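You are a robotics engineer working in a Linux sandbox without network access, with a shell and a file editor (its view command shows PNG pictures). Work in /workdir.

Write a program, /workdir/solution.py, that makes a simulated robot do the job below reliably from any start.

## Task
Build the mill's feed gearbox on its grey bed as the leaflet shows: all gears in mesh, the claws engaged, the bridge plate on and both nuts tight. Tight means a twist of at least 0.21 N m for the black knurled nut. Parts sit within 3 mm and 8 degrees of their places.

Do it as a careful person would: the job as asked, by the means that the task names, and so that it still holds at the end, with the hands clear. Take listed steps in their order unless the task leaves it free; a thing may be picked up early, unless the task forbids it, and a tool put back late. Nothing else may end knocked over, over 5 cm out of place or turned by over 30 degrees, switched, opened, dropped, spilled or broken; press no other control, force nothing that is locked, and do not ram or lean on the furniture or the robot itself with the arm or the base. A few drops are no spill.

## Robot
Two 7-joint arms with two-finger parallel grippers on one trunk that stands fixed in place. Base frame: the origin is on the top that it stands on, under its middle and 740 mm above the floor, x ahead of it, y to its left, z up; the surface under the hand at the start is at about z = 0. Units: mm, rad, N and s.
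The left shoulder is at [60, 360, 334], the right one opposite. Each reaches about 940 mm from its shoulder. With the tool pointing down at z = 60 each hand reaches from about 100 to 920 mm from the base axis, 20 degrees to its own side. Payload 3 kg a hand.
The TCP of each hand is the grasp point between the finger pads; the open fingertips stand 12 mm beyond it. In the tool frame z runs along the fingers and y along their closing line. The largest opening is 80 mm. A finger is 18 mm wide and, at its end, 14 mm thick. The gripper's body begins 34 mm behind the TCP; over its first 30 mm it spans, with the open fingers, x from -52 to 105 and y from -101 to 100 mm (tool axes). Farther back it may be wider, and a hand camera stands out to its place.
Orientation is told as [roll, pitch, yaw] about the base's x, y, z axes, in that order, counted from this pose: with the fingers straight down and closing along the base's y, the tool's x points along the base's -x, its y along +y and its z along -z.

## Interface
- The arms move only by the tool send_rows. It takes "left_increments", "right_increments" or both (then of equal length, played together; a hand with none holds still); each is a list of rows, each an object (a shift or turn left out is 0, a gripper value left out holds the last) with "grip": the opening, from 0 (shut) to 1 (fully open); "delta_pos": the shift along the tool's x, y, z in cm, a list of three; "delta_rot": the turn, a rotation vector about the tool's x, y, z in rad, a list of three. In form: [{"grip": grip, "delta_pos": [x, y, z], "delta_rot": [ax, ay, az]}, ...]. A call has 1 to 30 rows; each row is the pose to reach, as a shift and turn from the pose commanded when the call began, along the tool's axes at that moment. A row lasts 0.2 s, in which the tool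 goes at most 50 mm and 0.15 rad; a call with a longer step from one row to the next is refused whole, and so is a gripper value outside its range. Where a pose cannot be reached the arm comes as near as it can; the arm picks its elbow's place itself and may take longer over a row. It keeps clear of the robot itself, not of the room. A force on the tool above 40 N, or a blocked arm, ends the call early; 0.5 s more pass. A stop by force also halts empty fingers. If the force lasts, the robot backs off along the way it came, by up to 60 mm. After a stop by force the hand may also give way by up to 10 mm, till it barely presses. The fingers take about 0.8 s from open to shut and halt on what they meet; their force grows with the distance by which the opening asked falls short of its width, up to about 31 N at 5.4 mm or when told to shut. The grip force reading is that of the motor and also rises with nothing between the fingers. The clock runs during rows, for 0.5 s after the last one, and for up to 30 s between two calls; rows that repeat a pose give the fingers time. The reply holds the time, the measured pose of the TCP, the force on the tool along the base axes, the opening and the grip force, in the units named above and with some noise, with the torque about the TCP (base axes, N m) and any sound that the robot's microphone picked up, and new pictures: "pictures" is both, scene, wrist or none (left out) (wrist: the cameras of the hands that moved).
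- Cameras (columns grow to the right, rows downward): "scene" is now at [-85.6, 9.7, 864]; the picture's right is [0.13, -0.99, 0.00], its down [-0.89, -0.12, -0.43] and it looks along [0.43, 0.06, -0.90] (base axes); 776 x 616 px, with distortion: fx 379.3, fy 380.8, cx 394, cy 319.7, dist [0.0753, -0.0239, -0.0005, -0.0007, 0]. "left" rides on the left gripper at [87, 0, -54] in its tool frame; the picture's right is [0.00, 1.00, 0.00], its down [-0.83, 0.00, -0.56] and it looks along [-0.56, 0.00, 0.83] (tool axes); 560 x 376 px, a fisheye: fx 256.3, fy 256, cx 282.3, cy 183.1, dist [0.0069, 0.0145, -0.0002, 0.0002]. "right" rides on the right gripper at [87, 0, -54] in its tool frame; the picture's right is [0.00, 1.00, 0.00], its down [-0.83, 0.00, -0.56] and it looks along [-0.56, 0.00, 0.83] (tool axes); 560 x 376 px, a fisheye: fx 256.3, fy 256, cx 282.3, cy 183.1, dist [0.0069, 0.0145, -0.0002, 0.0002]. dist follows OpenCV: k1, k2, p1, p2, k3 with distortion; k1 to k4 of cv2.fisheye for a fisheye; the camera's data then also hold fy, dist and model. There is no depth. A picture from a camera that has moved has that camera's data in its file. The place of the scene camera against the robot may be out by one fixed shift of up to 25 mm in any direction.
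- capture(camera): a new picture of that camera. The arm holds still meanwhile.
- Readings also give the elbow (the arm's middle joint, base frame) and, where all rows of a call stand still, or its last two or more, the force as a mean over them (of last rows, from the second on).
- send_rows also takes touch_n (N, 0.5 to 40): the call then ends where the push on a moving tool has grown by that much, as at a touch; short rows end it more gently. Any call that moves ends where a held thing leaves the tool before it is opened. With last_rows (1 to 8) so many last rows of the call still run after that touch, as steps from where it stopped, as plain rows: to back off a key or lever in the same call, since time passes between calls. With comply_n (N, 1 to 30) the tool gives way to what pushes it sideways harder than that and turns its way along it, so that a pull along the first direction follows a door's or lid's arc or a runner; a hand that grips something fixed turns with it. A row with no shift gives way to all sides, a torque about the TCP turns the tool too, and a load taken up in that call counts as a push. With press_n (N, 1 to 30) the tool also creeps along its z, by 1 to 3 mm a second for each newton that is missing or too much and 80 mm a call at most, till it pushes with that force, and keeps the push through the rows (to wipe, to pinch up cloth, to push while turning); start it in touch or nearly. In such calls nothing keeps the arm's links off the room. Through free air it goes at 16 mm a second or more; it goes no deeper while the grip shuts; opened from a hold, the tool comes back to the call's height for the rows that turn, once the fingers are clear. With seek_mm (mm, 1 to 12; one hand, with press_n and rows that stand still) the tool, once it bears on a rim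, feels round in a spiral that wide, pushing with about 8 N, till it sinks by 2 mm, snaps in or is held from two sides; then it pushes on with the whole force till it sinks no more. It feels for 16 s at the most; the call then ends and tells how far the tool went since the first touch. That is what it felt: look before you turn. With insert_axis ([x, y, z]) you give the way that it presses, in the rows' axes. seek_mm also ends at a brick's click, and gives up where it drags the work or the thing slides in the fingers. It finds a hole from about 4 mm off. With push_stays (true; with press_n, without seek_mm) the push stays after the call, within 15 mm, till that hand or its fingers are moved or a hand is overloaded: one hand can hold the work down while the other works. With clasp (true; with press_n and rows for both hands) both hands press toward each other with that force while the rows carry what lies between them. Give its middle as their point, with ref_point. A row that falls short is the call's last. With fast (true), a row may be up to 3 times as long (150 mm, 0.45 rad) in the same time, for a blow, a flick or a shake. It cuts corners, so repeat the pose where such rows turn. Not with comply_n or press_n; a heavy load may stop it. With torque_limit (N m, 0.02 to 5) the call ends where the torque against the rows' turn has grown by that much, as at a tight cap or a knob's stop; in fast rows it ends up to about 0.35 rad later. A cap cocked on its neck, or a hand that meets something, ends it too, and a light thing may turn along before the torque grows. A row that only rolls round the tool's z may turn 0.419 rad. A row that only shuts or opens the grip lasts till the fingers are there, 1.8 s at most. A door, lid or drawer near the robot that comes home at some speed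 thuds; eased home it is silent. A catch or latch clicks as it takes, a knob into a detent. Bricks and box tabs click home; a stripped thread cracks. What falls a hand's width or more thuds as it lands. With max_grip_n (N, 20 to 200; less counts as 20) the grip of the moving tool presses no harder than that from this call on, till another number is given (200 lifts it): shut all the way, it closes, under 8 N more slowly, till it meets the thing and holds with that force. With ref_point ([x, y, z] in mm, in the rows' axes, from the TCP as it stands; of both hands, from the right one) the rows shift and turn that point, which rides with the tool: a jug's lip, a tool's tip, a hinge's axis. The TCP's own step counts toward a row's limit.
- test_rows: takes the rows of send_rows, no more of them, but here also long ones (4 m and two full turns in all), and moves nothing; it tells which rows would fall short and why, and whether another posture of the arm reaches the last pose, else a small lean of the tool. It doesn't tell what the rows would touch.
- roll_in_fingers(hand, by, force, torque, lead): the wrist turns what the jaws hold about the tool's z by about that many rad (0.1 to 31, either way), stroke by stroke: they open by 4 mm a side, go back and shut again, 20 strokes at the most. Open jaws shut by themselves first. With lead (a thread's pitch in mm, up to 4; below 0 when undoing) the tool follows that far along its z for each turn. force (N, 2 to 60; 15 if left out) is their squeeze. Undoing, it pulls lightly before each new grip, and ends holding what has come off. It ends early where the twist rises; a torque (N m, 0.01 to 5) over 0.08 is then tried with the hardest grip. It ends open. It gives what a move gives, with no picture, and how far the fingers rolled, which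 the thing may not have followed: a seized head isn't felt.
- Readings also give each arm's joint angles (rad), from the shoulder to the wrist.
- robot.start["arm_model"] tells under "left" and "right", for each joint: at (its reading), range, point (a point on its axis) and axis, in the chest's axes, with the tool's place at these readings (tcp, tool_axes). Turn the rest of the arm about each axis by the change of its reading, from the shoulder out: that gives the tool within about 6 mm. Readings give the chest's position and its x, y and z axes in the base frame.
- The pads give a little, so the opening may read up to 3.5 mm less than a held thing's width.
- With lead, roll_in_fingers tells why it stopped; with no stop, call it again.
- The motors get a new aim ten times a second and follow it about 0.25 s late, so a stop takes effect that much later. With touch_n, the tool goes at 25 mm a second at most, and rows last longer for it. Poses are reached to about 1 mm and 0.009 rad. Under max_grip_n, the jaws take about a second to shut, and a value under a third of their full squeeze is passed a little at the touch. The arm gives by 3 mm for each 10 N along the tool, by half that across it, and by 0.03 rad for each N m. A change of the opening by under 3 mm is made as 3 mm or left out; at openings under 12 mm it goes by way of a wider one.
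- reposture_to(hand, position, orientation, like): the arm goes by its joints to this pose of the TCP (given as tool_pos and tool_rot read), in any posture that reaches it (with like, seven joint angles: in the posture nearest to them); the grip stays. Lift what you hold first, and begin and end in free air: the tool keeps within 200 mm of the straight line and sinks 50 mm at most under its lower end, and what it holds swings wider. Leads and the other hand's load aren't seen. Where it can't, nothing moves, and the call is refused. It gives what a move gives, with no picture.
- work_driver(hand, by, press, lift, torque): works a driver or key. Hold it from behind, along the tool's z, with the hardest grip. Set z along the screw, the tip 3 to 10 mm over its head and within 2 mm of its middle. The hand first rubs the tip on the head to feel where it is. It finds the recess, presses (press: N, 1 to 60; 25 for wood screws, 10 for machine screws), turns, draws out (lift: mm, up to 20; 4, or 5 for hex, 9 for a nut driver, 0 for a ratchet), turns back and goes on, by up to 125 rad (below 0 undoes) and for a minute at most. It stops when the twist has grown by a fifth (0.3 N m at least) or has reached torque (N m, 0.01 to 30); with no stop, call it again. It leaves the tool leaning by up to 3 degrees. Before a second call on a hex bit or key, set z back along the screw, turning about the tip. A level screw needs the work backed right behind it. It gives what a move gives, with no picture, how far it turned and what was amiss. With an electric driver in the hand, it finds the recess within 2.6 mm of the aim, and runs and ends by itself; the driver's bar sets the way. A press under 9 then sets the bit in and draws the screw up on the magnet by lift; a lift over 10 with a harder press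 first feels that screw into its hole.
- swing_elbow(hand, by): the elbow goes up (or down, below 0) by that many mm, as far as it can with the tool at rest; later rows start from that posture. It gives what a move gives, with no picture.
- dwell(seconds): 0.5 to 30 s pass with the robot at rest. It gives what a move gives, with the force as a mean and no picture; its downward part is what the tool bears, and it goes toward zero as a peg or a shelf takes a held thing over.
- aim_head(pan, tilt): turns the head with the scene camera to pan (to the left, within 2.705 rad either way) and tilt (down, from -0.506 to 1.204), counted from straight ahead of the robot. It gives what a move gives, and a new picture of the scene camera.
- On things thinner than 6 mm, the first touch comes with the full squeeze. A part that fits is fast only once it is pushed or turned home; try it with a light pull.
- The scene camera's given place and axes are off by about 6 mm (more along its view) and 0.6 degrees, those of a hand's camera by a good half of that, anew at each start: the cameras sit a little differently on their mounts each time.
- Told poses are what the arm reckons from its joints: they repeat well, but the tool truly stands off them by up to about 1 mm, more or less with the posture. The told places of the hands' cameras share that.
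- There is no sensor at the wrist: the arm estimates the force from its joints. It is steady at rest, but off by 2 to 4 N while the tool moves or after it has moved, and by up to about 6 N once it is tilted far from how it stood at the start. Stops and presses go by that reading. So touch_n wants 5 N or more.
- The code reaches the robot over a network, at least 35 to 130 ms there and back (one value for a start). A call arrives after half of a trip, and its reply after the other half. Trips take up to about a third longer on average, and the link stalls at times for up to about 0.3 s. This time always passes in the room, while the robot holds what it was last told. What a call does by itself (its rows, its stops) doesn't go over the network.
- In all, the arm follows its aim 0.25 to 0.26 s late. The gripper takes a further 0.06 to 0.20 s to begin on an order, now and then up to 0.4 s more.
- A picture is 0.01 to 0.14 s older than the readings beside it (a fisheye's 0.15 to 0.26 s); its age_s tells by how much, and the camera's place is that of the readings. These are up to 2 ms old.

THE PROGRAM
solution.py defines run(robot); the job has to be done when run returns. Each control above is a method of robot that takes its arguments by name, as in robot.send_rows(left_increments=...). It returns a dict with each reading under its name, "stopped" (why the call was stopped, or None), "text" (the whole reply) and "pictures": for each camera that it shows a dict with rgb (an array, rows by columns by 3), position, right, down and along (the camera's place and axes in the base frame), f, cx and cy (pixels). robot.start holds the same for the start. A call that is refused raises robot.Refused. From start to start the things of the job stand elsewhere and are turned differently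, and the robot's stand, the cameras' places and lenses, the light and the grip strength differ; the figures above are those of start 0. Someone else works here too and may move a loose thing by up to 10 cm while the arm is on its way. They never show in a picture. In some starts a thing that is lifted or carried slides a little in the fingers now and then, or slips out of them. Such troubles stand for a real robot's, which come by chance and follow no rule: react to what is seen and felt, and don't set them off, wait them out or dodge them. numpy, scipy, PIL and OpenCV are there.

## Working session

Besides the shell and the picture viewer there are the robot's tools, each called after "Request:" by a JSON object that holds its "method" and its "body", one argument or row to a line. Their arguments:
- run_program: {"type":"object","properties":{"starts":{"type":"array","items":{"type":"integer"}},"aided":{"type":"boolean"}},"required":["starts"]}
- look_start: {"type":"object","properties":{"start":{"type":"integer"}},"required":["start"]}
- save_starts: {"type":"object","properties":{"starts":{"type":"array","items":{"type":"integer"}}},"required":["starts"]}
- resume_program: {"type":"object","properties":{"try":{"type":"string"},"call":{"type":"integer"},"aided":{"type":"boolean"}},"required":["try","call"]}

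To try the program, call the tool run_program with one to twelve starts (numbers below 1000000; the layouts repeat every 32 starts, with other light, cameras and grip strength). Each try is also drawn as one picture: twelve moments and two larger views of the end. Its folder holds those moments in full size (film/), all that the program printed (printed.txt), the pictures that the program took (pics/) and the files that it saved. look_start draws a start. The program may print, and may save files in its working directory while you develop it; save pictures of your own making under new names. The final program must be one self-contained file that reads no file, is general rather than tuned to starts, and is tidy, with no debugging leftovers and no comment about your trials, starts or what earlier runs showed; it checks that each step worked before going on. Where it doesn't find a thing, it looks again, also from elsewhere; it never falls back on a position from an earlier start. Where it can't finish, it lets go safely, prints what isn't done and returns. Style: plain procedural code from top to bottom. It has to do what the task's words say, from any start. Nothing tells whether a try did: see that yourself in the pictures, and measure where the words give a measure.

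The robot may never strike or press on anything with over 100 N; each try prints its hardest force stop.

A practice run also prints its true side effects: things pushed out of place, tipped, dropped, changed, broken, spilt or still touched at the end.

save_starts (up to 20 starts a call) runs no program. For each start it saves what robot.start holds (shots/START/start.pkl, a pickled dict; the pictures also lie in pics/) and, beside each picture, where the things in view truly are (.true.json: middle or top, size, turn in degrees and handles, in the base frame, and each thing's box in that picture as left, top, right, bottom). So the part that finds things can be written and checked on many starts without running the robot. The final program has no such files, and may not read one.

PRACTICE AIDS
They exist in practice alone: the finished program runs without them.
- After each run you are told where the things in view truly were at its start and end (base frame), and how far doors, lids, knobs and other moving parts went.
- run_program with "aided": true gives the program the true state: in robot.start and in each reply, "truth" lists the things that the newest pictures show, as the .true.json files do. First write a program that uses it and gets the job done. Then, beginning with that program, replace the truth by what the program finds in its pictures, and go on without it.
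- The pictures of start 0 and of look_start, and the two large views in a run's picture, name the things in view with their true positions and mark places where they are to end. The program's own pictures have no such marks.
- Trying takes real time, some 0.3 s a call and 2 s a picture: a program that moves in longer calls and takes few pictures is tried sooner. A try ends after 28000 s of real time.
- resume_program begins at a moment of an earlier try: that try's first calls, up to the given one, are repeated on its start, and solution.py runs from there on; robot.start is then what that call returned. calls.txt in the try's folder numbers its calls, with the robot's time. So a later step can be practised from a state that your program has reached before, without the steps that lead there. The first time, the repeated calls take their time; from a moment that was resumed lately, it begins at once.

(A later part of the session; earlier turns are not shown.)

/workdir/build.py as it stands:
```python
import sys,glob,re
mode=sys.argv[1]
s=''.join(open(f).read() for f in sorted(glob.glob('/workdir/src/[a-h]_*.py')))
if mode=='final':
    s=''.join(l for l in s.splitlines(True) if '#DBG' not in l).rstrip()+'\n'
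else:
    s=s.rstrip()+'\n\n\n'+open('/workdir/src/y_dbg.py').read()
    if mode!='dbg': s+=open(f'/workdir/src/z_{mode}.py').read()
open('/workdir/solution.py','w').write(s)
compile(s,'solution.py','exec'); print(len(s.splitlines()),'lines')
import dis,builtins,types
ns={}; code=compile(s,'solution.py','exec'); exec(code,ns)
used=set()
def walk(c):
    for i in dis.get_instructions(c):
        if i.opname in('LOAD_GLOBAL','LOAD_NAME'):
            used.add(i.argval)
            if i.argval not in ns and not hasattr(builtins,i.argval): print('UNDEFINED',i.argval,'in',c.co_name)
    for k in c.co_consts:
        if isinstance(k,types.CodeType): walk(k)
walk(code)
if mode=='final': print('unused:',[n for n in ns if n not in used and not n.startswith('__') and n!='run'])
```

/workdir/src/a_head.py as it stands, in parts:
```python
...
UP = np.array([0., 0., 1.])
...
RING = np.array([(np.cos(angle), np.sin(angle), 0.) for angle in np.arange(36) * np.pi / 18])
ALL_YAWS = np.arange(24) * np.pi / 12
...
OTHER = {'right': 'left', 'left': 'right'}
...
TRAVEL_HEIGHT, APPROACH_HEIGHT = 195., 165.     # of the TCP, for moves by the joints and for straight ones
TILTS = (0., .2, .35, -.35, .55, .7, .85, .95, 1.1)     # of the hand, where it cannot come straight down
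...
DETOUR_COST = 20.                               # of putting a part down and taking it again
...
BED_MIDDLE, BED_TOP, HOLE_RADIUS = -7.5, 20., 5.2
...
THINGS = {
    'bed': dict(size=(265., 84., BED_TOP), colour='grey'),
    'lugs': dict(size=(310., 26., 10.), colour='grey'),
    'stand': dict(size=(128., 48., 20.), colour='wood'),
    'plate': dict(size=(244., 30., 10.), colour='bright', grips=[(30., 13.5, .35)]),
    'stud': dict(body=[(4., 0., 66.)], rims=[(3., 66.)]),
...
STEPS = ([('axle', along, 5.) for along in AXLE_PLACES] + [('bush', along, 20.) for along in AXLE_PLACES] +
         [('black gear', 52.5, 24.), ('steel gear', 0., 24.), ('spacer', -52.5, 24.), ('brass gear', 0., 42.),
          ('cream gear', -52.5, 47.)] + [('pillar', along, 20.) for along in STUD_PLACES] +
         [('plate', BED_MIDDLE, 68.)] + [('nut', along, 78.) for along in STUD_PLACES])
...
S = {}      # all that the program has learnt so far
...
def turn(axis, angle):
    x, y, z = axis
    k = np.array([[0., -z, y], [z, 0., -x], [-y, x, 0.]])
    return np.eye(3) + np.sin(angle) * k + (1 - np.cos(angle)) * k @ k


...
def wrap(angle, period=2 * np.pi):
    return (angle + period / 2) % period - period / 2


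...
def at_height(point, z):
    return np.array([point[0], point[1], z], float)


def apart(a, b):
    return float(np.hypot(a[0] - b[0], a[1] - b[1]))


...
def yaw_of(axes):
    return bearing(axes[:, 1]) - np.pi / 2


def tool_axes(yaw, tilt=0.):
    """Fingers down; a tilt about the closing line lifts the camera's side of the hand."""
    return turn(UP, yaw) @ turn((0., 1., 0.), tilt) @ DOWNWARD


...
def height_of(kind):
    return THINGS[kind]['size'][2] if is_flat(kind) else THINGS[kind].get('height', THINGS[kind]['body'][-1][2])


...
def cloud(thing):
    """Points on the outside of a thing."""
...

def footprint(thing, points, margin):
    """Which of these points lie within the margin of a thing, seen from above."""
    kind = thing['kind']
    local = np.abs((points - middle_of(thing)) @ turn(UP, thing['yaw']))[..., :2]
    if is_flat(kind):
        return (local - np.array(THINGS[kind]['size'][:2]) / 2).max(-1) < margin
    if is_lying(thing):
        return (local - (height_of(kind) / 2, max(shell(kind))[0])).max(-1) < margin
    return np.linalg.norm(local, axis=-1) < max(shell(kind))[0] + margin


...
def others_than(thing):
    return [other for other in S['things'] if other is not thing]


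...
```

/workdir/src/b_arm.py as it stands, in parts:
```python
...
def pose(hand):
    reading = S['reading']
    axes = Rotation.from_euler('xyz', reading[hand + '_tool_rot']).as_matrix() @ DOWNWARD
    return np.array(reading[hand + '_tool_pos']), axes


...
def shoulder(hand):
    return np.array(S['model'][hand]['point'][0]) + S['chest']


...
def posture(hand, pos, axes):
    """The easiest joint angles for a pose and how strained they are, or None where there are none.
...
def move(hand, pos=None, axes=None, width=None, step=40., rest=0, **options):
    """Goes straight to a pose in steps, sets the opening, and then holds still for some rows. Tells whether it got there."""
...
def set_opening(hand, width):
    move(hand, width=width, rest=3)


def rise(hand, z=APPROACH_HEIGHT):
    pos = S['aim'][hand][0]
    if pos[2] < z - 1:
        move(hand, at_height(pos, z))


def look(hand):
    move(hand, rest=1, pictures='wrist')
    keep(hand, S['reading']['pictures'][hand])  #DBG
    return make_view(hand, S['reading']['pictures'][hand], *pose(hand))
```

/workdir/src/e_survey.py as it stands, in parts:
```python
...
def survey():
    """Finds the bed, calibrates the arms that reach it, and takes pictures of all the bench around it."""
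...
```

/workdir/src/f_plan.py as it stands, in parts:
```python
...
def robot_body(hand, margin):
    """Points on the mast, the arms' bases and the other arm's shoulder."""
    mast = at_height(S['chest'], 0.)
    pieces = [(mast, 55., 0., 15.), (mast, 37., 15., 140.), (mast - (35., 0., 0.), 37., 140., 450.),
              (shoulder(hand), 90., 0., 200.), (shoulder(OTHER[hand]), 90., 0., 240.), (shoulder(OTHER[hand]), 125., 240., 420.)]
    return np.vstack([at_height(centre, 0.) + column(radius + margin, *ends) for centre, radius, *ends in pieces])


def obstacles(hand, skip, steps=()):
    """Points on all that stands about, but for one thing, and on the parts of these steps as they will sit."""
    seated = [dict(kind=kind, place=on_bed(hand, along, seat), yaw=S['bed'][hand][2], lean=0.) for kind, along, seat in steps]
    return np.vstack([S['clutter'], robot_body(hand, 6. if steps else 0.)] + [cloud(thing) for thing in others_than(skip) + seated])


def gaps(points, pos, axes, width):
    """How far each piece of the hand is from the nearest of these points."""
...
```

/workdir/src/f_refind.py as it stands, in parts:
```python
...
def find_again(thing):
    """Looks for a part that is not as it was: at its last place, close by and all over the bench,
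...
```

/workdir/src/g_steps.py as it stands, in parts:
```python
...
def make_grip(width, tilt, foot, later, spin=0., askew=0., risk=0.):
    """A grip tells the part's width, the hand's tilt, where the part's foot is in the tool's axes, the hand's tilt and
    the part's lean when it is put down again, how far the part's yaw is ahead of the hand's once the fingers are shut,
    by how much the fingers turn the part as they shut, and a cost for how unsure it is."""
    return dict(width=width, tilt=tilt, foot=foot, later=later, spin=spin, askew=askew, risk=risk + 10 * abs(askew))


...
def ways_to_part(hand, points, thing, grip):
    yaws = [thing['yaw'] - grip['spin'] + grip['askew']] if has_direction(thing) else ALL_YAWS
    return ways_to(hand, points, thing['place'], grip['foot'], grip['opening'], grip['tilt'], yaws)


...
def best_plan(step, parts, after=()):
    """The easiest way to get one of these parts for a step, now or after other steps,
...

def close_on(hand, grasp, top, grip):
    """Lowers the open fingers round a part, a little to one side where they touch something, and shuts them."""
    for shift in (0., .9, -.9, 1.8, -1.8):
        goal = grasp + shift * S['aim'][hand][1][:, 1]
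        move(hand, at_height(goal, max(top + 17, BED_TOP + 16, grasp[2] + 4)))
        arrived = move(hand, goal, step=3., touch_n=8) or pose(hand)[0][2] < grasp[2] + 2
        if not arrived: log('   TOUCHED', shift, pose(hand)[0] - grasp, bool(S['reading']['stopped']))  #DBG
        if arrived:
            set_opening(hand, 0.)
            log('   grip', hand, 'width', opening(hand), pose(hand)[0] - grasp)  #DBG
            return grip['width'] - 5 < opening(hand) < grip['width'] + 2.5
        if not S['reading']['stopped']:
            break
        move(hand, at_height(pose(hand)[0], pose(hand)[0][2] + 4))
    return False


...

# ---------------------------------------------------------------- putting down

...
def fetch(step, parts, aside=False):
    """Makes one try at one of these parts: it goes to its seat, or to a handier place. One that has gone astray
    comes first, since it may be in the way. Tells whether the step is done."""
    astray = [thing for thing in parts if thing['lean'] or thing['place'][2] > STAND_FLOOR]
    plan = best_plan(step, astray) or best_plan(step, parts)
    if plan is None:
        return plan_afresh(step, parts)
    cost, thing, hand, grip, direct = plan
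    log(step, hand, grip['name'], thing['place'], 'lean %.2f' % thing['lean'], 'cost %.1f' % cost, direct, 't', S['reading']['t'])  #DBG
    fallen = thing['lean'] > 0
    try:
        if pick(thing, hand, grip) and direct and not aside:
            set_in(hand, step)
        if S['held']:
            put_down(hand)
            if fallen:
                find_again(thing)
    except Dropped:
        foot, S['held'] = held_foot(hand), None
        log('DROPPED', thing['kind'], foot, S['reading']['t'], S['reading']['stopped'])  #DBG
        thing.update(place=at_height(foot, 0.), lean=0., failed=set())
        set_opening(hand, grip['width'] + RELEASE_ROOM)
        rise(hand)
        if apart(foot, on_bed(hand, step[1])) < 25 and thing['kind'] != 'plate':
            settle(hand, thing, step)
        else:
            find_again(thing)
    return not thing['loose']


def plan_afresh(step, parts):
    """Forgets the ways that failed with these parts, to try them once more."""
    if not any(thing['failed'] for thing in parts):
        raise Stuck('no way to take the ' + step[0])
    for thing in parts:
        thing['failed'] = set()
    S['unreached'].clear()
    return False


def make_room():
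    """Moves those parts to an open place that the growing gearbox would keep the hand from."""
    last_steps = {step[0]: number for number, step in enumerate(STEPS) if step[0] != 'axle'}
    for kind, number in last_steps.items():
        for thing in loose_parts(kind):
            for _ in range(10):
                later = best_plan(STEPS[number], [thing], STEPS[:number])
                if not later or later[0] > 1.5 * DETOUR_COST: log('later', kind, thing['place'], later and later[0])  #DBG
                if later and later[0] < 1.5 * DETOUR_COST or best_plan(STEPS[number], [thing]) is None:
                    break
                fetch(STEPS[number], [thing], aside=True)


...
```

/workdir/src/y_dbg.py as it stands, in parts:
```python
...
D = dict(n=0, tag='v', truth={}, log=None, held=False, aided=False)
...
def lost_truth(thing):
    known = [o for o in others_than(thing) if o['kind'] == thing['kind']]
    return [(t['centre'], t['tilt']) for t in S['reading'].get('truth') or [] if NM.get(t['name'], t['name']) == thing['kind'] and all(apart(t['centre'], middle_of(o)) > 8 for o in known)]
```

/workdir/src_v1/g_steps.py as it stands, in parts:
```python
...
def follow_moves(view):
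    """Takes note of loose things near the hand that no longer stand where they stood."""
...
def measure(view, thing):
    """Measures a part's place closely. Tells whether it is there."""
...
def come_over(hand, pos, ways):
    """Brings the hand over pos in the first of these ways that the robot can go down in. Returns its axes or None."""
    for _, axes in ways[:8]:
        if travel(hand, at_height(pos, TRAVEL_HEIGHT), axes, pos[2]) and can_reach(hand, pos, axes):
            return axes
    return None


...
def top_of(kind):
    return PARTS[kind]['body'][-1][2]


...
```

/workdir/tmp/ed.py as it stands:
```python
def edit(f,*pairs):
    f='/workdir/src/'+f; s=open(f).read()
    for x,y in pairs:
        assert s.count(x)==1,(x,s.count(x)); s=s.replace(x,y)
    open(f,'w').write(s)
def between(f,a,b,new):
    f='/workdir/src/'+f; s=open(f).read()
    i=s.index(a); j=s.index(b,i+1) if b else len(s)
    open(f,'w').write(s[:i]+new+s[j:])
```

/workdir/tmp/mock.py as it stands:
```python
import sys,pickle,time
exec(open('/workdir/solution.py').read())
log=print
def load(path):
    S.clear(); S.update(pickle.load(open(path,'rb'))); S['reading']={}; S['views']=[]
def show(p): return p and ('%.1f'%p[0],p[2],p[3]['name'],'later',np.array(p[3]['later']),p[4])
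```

```bash
cd /workdir && cat > tmp/e1.py <<'E'
exec(open('/workdir/tmp/ed.py').read())
between('g_steps.py','def close_on','# ---------------------------------------------------------------- putting down','''def aim_at(thing, hand, grip):
    """Goes to a part, measures it and brings the hand right over it. Returns the TCP's place in that grip,
    or None where the way is barred or the part is not as was thought."""
    planned = dict(thing)
    if not come_over(hand, ways_to_part(hand, obstacles(hand, thing), thing, grip)):
        return thing['failed'].add((hand, grip['name']))
    set_opening(hand, grip['opening'])
    D['tag'] = 'high_' + thing['kind'][:5]; D['info'] = dict(thing)  #DBG
    follow_moves(look(hand))
    if apart(thing['place'], planned['place']) > 12:
        return None
    move(hand, at_height(S['aim'][hand][0], min(top_of(thing) + (100 if thing['kind'] == 'plate' else 45), APPROACH_HEIGHT)))
    D['tag'] = 'low_' + thing['kind'][:5]; D['info'] = dict(thing)  #DBG
    if not measure(look(hand), thing):
        failed = thing['failed'] | {(hand, grip['name'])}
        find_again(thing)
        if apart(thing['place'], planned['place']) < 12:
            thing['failed'] = failed
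        return None
    if abs(wrap(thing['yaw'] - planned['yaw'])) > .3:
        return None
    axes = turn(UP, thing['yaw'] - planned['yaw']) @ S['aim'][hand][1]
    grasp = thing['place'] - axes @ grip['foot']
    move(hand, at_height(grasp, S['aim'][hand][0][2]), axes)
    return grasp


def close_on(hand, grasp, top, grip):
    """Lowers the open fingers round a part, a little to one side where they touch something, and shuts them."""
    for shift in (0., .9, -.9, 1.8, -1.8):
        goal = grasp + shift * S['aim'][hand][1][:, 1]
        move(hand, at_height(goal, max(top + 17, BED_TOP + 16, grasp[2] + 4)))
        arrived = move(hand, goal, step=3., touch_n=8) or pose(hand)[0][2] < grasp[2] + 2
        if not arrived: log('   TOUCHED', shift, pose(hand)[0] - grasp, bool(S['reading']['stopped']))  #DBG
        if arrived:
            set_opening(hand, 0.)
            log('   grip', hand, 'width', opening(hand), pose(hand)[0] - grasp)  #DBG
            return grip['width'] - 5 < opening(hand) < grip['width'] + 2.5
        if not S['reading']['stopped']:
            break
        move(hand, at_height(pose(hand)[0], pose(hand)[0][2] + 4))
    return False


def pick(thing, hand, grip):
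    """Takes a part. Tells whether the hand holds it."""
    grasp = aim_at(thing, hand, grip)
    if grasp is None:
        return False
    if close_on(hand, grasp, top_of(thing), grip):
        pos, axes = pose(hand)
        foot = axes.T @ (thing['place'] - pos)
        foot[1] = 0. if grip['askew'] else grip['foot'][1]
        S['held'] = dict(grip, thing=thing, hand=hand, width=opening(hand), foot=foot, points=(cloud(thing)[::7] - pos) @ axes)
    else:
        log('   PICK FAILED', pose(hand)[0] - grasp, S['reading']['stopped'], opening(hand))  #DBG
        thing['failed'].add((hand, grip['name']))
        empty = opening(hand) < 3
        set_opening(hand, grip['opening'])
        if empty:
            find_again(thing)
    rise(hand)
    return bool(S['held'])


# ---------------------------------------------------------------- dragging

def dragging_grips(thing, tilt):
    """The shut finger tips rest on the top of a low part, at its middle or near its rim."""
    kind, side = thing['kind'], np.sign(tilt)
    holds = ([(0., spin) for spin in ALL_YAWS[::6]] if kind == 'plate' else
             [(offset, 0.) for offset in {0., side * (THINGS[kind]['body'][-1][0] - 4)}])
    return [dict(make_grip(0., tilt, (-9 * side, 0., 12.) - tool_axes(0., tilt).T @ (offset, 0., height_of(kind)), None, spin),
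                 opening=0., name=('drag', spin, tilt, offset)) for offset, spin in holds]


def best_drag(step, thing, hand, points, pos, axes):
    """The shift, free for the part and for the hand in that pose, after which the part is easiest to take, or None."""
    home, edge = thing['place'], cloud(thing)[::5, :2]
    tree, shifts = KDTree(np.vstack([cloud(other) for other in others_than(thing)] + [S['clutter']])[:, :2]), []
    for direction in RING[::3]:
        for distance in np.arange(10., 61., 10.):
            shift = distance * direction
            if tree.query(edge + shift[:2])[0].min() < 4 or gaps(points, pos + shift, axes, 0.).min() <= 0 or not posture(hand, pos + shift, axes):
                break
            if distance in (30, 60):
                thing['place'] = home + shift
                plan = best_plan(step, [thing])
                shifts += [(plan[0] + distance / 10, shift)] if plan else []
    thing['place'] = home
    return min(shifts, key=lambda entry: entry[0], default=(0., None))[1]


def drag(step, thing):
    """Slides a low part that no grip fits to a place where one does. Tells whether there was a way to try."""
    if thing['lean'] or height_of(thing['kind']) > 25:
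        return False
    for tilt, hand in [(tilt, hand) for tilt in TILTS if tilt < .9 for hand in S['hands']]:
        points = obstacles(hand, thing)
        for grip in dragging_grips(thing, tilt):
            ways = [] if (hand, grip['name']) in thing['failed'] else ways_to_part(hand, points, thing, grip)
            if not ways or best_drag(step, thing, hand, points, *ways[0][1:]) is None:
                continue
            log('DRAG', thing['kind'], thing['place'], hand, grip['name'], 'cost %.1f' % ways[0][0], 't', S['reading']['t'])  #DBG
            spot = aim_at(thing, hand, grip)
            shift = None if spot is None else best_drag(step, thing, hand, points, spot, S['aim'][hand][1])
            if shift is not None:
                move(hand, spot + 15 * UP)
                move(hand, spot - 4 * UP, step=1., touch_n=6)
                log('   on top', pose(hand)[0] - spot, S['reading'][hand + '_wrist_force'], 'shift', shift)  #DBG
                move(hand, pose(hand)[0] - 1.5 * UP + shift, step=3.)
                log('   dragged', pose(hand)[0] - spot, S['reading'][hand + '_wrist_force'], lost_truth(thing))  #DBG
                thing['place'] = thing['place'] + at_height(pose(hand)[0] - spot, 0.)
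                find_again(thing)
            elif spot is not None:
                thing['failed'].add((hand, grip['name']))
            return True
    return False


''')
edit('g_steps.py',
 ('''        return plan_afresh(step, parts)
''','''        if not any(drag(step, thing) for thing in parts):
            plan_afresh(step, parts)
        return False
'''),
 ('''    S['unreached'].clear()
    return False
''','''    S['unreached'].clear()
'''),
 ('''                if later and later[0] < 1.5 * DETOUR_COST or best_plan(STEPS[number], [thing]) is None:
                    break
                fetch(STEPS[number], [thing], aside=True)
''','''                if later and later[0] < 1.5 * DETOUR_COST:
                    break
                if best_plan(STEPS[number], [thing]):
                    fetch(STEPS[number], [thing], aside=True)
                elif not drag(STEPS[number], thing):
                    break
'''))
edit('a_head.py',('''def footprint(thing''','''def top_of(thing):
    return cloud(thing)[:, 2].max()


def footprint(thing'''))
E
python3 tmp/e1.py && python3 build.py dbg && cat > tmp/o1.py <<'E'
exec(open('/workdir/tmp/mock.py').read())
for path,kind,near,n in [('042_start122','nut',(165,313),15),('042_start124','plate',(334,-80),13),('042_start140','spacer',(184,290),8)]:
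    load('/workdir/runs/%s/survey.state'%path); S['unreached']=set()
    th=[t for t in S['things'] if t['kind']==kind and apart(t['place'],near)<6][0]
    for hand in S['hands']:
        pts=obstacles(hand,th)
        for tilt in TILTS[:7]:
            for g in dragging_grips(th,tilt):
                w=ways_to_part(hand,pts,th,g)
                if w:
                    t0=time.time(); print(kind,hand,g['name'],len(w),'%.1f yaw %.2f'%(w[0][0],yaw_of(w[0][2])),gaps(pts,w[0][1],w[0][2],0).round(),best_drag(STEPS[n],th,hand,pts,*w[0][1:]),'%.0fs'%(time.time()-t0),flush=True)
                    if kind!='nut': break
            if w and kind!='nut': break
E
python3 tmp/o1.py
```

```text
1812 lines
plate left ('drag', np.float64(0.0), 0.0, 0.0) 1 4.1 yaw 1.55 [11. 12. 36. 36. 46. 43. 36.] [30.  0.  0.] 5s
plate right ('drag', np.float64(0.0), 0.0, 0.0) 1 1.9 yaw 1.55 [11. 12. 36. 36. 46. 43. 36.] [30.  0.  0.] 4s
spacer left ('drag', 0.0, 0.7, 0.0) 2 24.5 yaw -1.05 [20. 14. 17. 11. 12.  2. 34.] [ -0. -30.   0.] 2s
```

```bash
cd /workdir && cat > tmp/o1.py <<'E'
exec(open('/workdir/tmp/mock.py').read())
load('/workdir/runs/042_start122/survey.state'); S['unreached']=set()
th=[t for t in S['things'] if t['kind']=='nut' and apart(t['place'],(165,313))<6][0]
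S['things']=[t for t in S['things'] if t['kind']!='axle']
for hand in S['hands']:
    pts=obstacles(hand,th)
    for tilt in (.7,.85,.95,1.1):
        for g in dragging_grips(th,tilt):
            for yaw in (-.7,-.52,-.4,-.26,-.1):
                axes=tool_axes(yaw,tilt); pos=th['place']-axes@g['foot']
                print(hand,g['name'],yaw,pos,gaps(robot_body(hand,0),pos,axes,0).round(),gaps(np.vstack([cloud(t) for t in others_than(th)]),pos,axes,0).round(),gaps(pts,at_height(pos,165),axes,80).round(),bool(posture(hand,pos,axes)),bool(posture(hand,at_height(pos,165),axes)))
    break
E
python3 tmp/o1.py | grep 10.8
```

```text
left ('drag', 0.0, 0.7, np.float64(10.8)) -0.7 [174.91 305.33  31.98] [16. 25. 25. 25. 61. -4. 39.] [ 29.  17.   9.  16.  -2.  46. -10.] [13. 24. 28. 28. 61. 36. 94.] True True
left ('drag', 0.0, 0.7, np.float64(10.8)) -0.52 [176.11 307.05  31.98] [18. 28. 28. 29. 64. -6. 41.] [26. 13. 11. 13. -1. 46. -6.] [17. 28. 31. 32. 64. 39. 97.] True True
left ('drag', 0.0, 0.7, np.float64(10.8)) -0.4 [176.73 308.3   31.98] [19. 28. 29. 30. 65. -8. 42.] [ 23.  10.  11.  13.  -1.  45. -11.] [18. 29. 31. 33. 64. 39. 97.] True True
left ('drag', 0.0, 0.7, np.float64(10.8)) -0.26 [177.26 309.84  31.98] [18. 27. 28. 28. 64. -8. 41.] [19. 10.  9. 13. -3. 51. -9.] [16. 27. 31. 31. 64. 39. 97.] True True
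left ('drag', 0.0, 0.7, np.float64(10.8)) -0.1 [177.59 311.67  31.98] [16. 24. 24. 24. 61. -4. 38.] [16. 14.  4.  4.  2. 56. -5.] [12. 23. 28. 28. 61. 36. 94.] True True
left ('drag', 0.0, 0.85, 0.0) -0.7 [168.35 310.85  31.68] [ 8. 19. 21. 21. 57. -2. 45.] [ 29.  15.  11.   8.  -1.  44. -22.] [10. 18. 29. 29. 58. 37. 95.] True True
left ('drag', 0.0, 0.85, np.float64(10.8)) -0.7 [176.61 303.9   31.68] [17. 26. 29. 29. 65. -0. 52.] [ 29.  16.   4.  11.  -9.  45. -14.] [18. 27. 37. 37. 65. 45. 78.] True True
left ('drag', 0.0, 0.85, np.float64(10.8)) -0.52 [178.04 305.94  31.68] [23. 29. 32. 33. 68.  1. 55.] [26. 13.  5.  8. -5. 44. -6.] [22. 30. 40. 40. 68. 48. 78.] True True
left ('drag', 0.0, 0.85, np.float64(10.8)) -0.4 [178.78 307.43  31.68] [24. 29. 32. 34. 68.  2. 55.] [ 23.  10.   5.   8.  -8.  45. -14.] [22. 31. 41. 41. 69. 49. 78.] True True
left ('drag', 0.0, 0.85, np.float64(10.8)) -0.26 [179.41 309.27  31.68] [23. 28. 31. 31. 68.  1. 54.] [ 19.   8.   3.   8. -10.  49. -13.] [20. 29. 40. 40. 68. 48. 79.] True True
left ('drag', 0.0, 0.85, np.float64(10.8)) -0.1 [179.81 311.45  31.68] [16. 25. 28. 28. 64. -0. 51.] [14. 11. -1. -1.  1. 49. -9.] [17. 26. 37. 37. 65. 45. 79.] True True
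left ('drag', 0.0, 0.95, np.float64(10.8)) -0.7 [177.72 302.96  31.3 ] [19. 29. 35. 35. 68. 10. 61.] [ 29.  16.  -1.   9. -10.  42. -15.] [16. 31. 43. 43. 65. 51. 63.] True True
left ('drag', 0.0, 0.95, np.float64(10.8)) -0.52 [179.3  305.22  31.3 ] [22. 32. 39. 39. 70. 12. 64.] [26. 13.  1.  4. -6. 43. -6.] [28. 33. 47. 47. 68. 55. 64.] True True
left ('drag', 0.0, 0.95, np.float64(10.8)) -0.4 [180.12 306.87  31.3 ] [22. 33. 39. 39. 70. 12. 65.] [ 23.  10.   1.   4. -10.  42. -15.] [28. 33. 47. 47. 67. 55. 63.] True True
left ('drag', 0.0, 0.95, np.float64(10.8)) -0.26 [180.81 308.9   31.3 ] [21. 32. 38. 38. 70. 11. 64.] [ 19.   6.  -1.   4. -10.  41. -14.] [18. 33. 46. 46. 66. 54. 64.] True True
left ('drag', 0.0, 0.95, np.float64(10.8)) -0.1 [181.25 311.31  31.3 ] [18. 28. 35. 35. 67. 10. 60.] [14.  9. -3. -4. -4. 37. -9.] [16. 30. 43. 43. 62. 51. 68.] True True
left ('drag', 0.0, 1.1, np.float64(10.8)) -0.7 [179.32 301.62  30.46] [26. 33. 42. 42. 70. 22. 80.] [ 27.  16.  -6.   6. -11.  23. -15.] [22. 33. 53. 53. 59. 61. 53.] True True
left ('drag', 0.0, 1.1, np.float64(10.8)) -0.52 [181.11 304.18  30.46] [28. 35. 45. 45. 73. 30. 88.] [ 26.  13.  -5.  -1. -11.  24.  -6.] [33. 37. 56. 56. 60. 64. 53.] True True
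left ('drag', 0.0, 1.1, np.float64(10.8)) -0.4 [182.04 306.06  30.46] [28. 35. 46. 46. 74. 31. 89.] [ 23.   9.  -6.  -1. -11.  24. -14.] [33. 37. 57. 57. 60. 65. 53.] True True
left ('drag', 0.0, 1.1, np.float64(10.8)) -0.26 [182.83 308.36  30.46] [28. 34. 45. 45. 73. 30. 88.] [ 19.   5.  -7.  -1. -11.  23. -14.] [32. 36. 56. 56. 59. 64. 53.] True True
left ('drag', 0.0, 1.1, np.float64(10.8)) -0.1 [183.33 311.1   30.46] [17. 32. 41. 41. 69. 21. 79.] [ 13.   6.  -3.  -5. -11.  24.  -8.] [21. 32. 52. 52. 56. 60. 53.] True True
```

```bash
cd /workdir && cat > tmp/e1.py <<'E'
exec(open('/workdir/tmp/ed.py').read())
edit('f_plan.py',('''(shoulder(hand), 90., 0., 200.), (shoulder(OTHER[hand]), 90., 0., 240.),''','''(shoulder(hand), 86., 0., 200.), (shoulder(OTHER[hand]), 86., 0., 240.),'''),
('robot_body(hand, 6. if steps else 0.)','robot_body(hand, 10. if steps else 0.)'))
E
python3 tmp/e1.py && python3 build.py dbg && cat > tmp/o1.py <<'E'
exec(open('/workdir/tmp/mock.py').read())
load('/workdir/runs/042_start122/survey.state'); S['unreached']=set()
th=[t for t in S['things'] if t['kind']=='nut' and apart(t['place'],(165,313))<6][0]
for ax in (1,0):
  if not ax: S['things']=[t for t in S['things'] if t['kind']!='axle']
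  for hand in S['hands']:
    pts=obstacles(hand,th)
    for tilt in TILTS[:7]:
        for g in dragging_grips(th,tilt):
            w=ways_to_part(hand,pts,th,g)
            if w: print(ax,hand,g['name'],len(w),'%.1f yaw %.2f'%(w[0][0],yaw_of(w[0][2])),gaps(pts,w[0][1],w[0][2],0).round(),best_drag(STEPS[15],th,hand,pts,*w[0][1:]))
g=[g for g in dragging_grips(th,-.35) if g['name'][3]][0]
for yaw in np.arange(2.3,3.3,.13):
    axes=tool_axes(yaw,-.35); pos=th['place']-axes@g['foot']; hand='right'
    print('%.2f'%yaw,pos,gaps(robot_body(hand,0),pos,axes,0).round(),gaps(np.vstack([cloud(t) for t in others_than(th)]),pos,axes,0).round(),gaps(pts,at_height(pos,165),axes,80).round(),bool(posture(hand,pos,axes)),bool(posture(hand,at_height(pos,165),axes)))
E
python3 tmp/o1.py
```

```text
1812 lines
2.30 [170.3  308.02  31.36] [16. 17.  7.  7. -4. 55. -1.] [30. 20. 26. 26. 49. 11. 15.] [ 11.  15. -15. -15. -10.  45. -25.] True True
2.43 [170.89 308.62  31.36] [18. 21. 12. 13. -0. 60.  4.] [29. 18. 28. 28. 49.  2. 18.] [ 15.  20. -12.  -9. -10.  50. -21.] True True
2.56 [171.4  309.29  31.36] [20. 23. 15. 16.  1. 63.  8.] [27. 16. 26. 26. 49. -9. 20.] [ 19.  24.  -9.  -4.  -7.  53. -19.] True True
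2.69 [171.81 310.02  31.36] [21. 24. 17. 20.  1. 65.  9.] [24. 14. 26. 25. 49. -9. 20.] [ 22.  27.  -8.   2.  -4.  54. -16.] True True
2.82 [172.13 310.79  31.36] [21. 24. 16. 20.  1. 64.  9.] [21. 14. 26. 26. 49. -1. 19.] [ 20.  25.  -8.  -2.  -5.  54. -18.] True True
2.95 [172.34 311.61  31.36] [18. 23. 14. 15.  0. 62.  6.] [18. 16. 26. 26. 58. 11. 15.] [ 17.  22. -11.  -5.  -5.  51. -19.] True True
3.08 [172.45 312.44  31.36] [17. 19. 10. 10. -2. 58.  2.] [22. 20. 26. 26. 62. 12. 15.] [ 13.  18. -14. -11.  -6.  48. -22.] True True
3.21 [172.45 313.28  31.36] [16. 16.  6.  6. -6. 52. -3.] [25. 23. 26. 25. 65. 20. 16.] [ 10.  13. -17. -20.  -7.  42. -24.] True True
```

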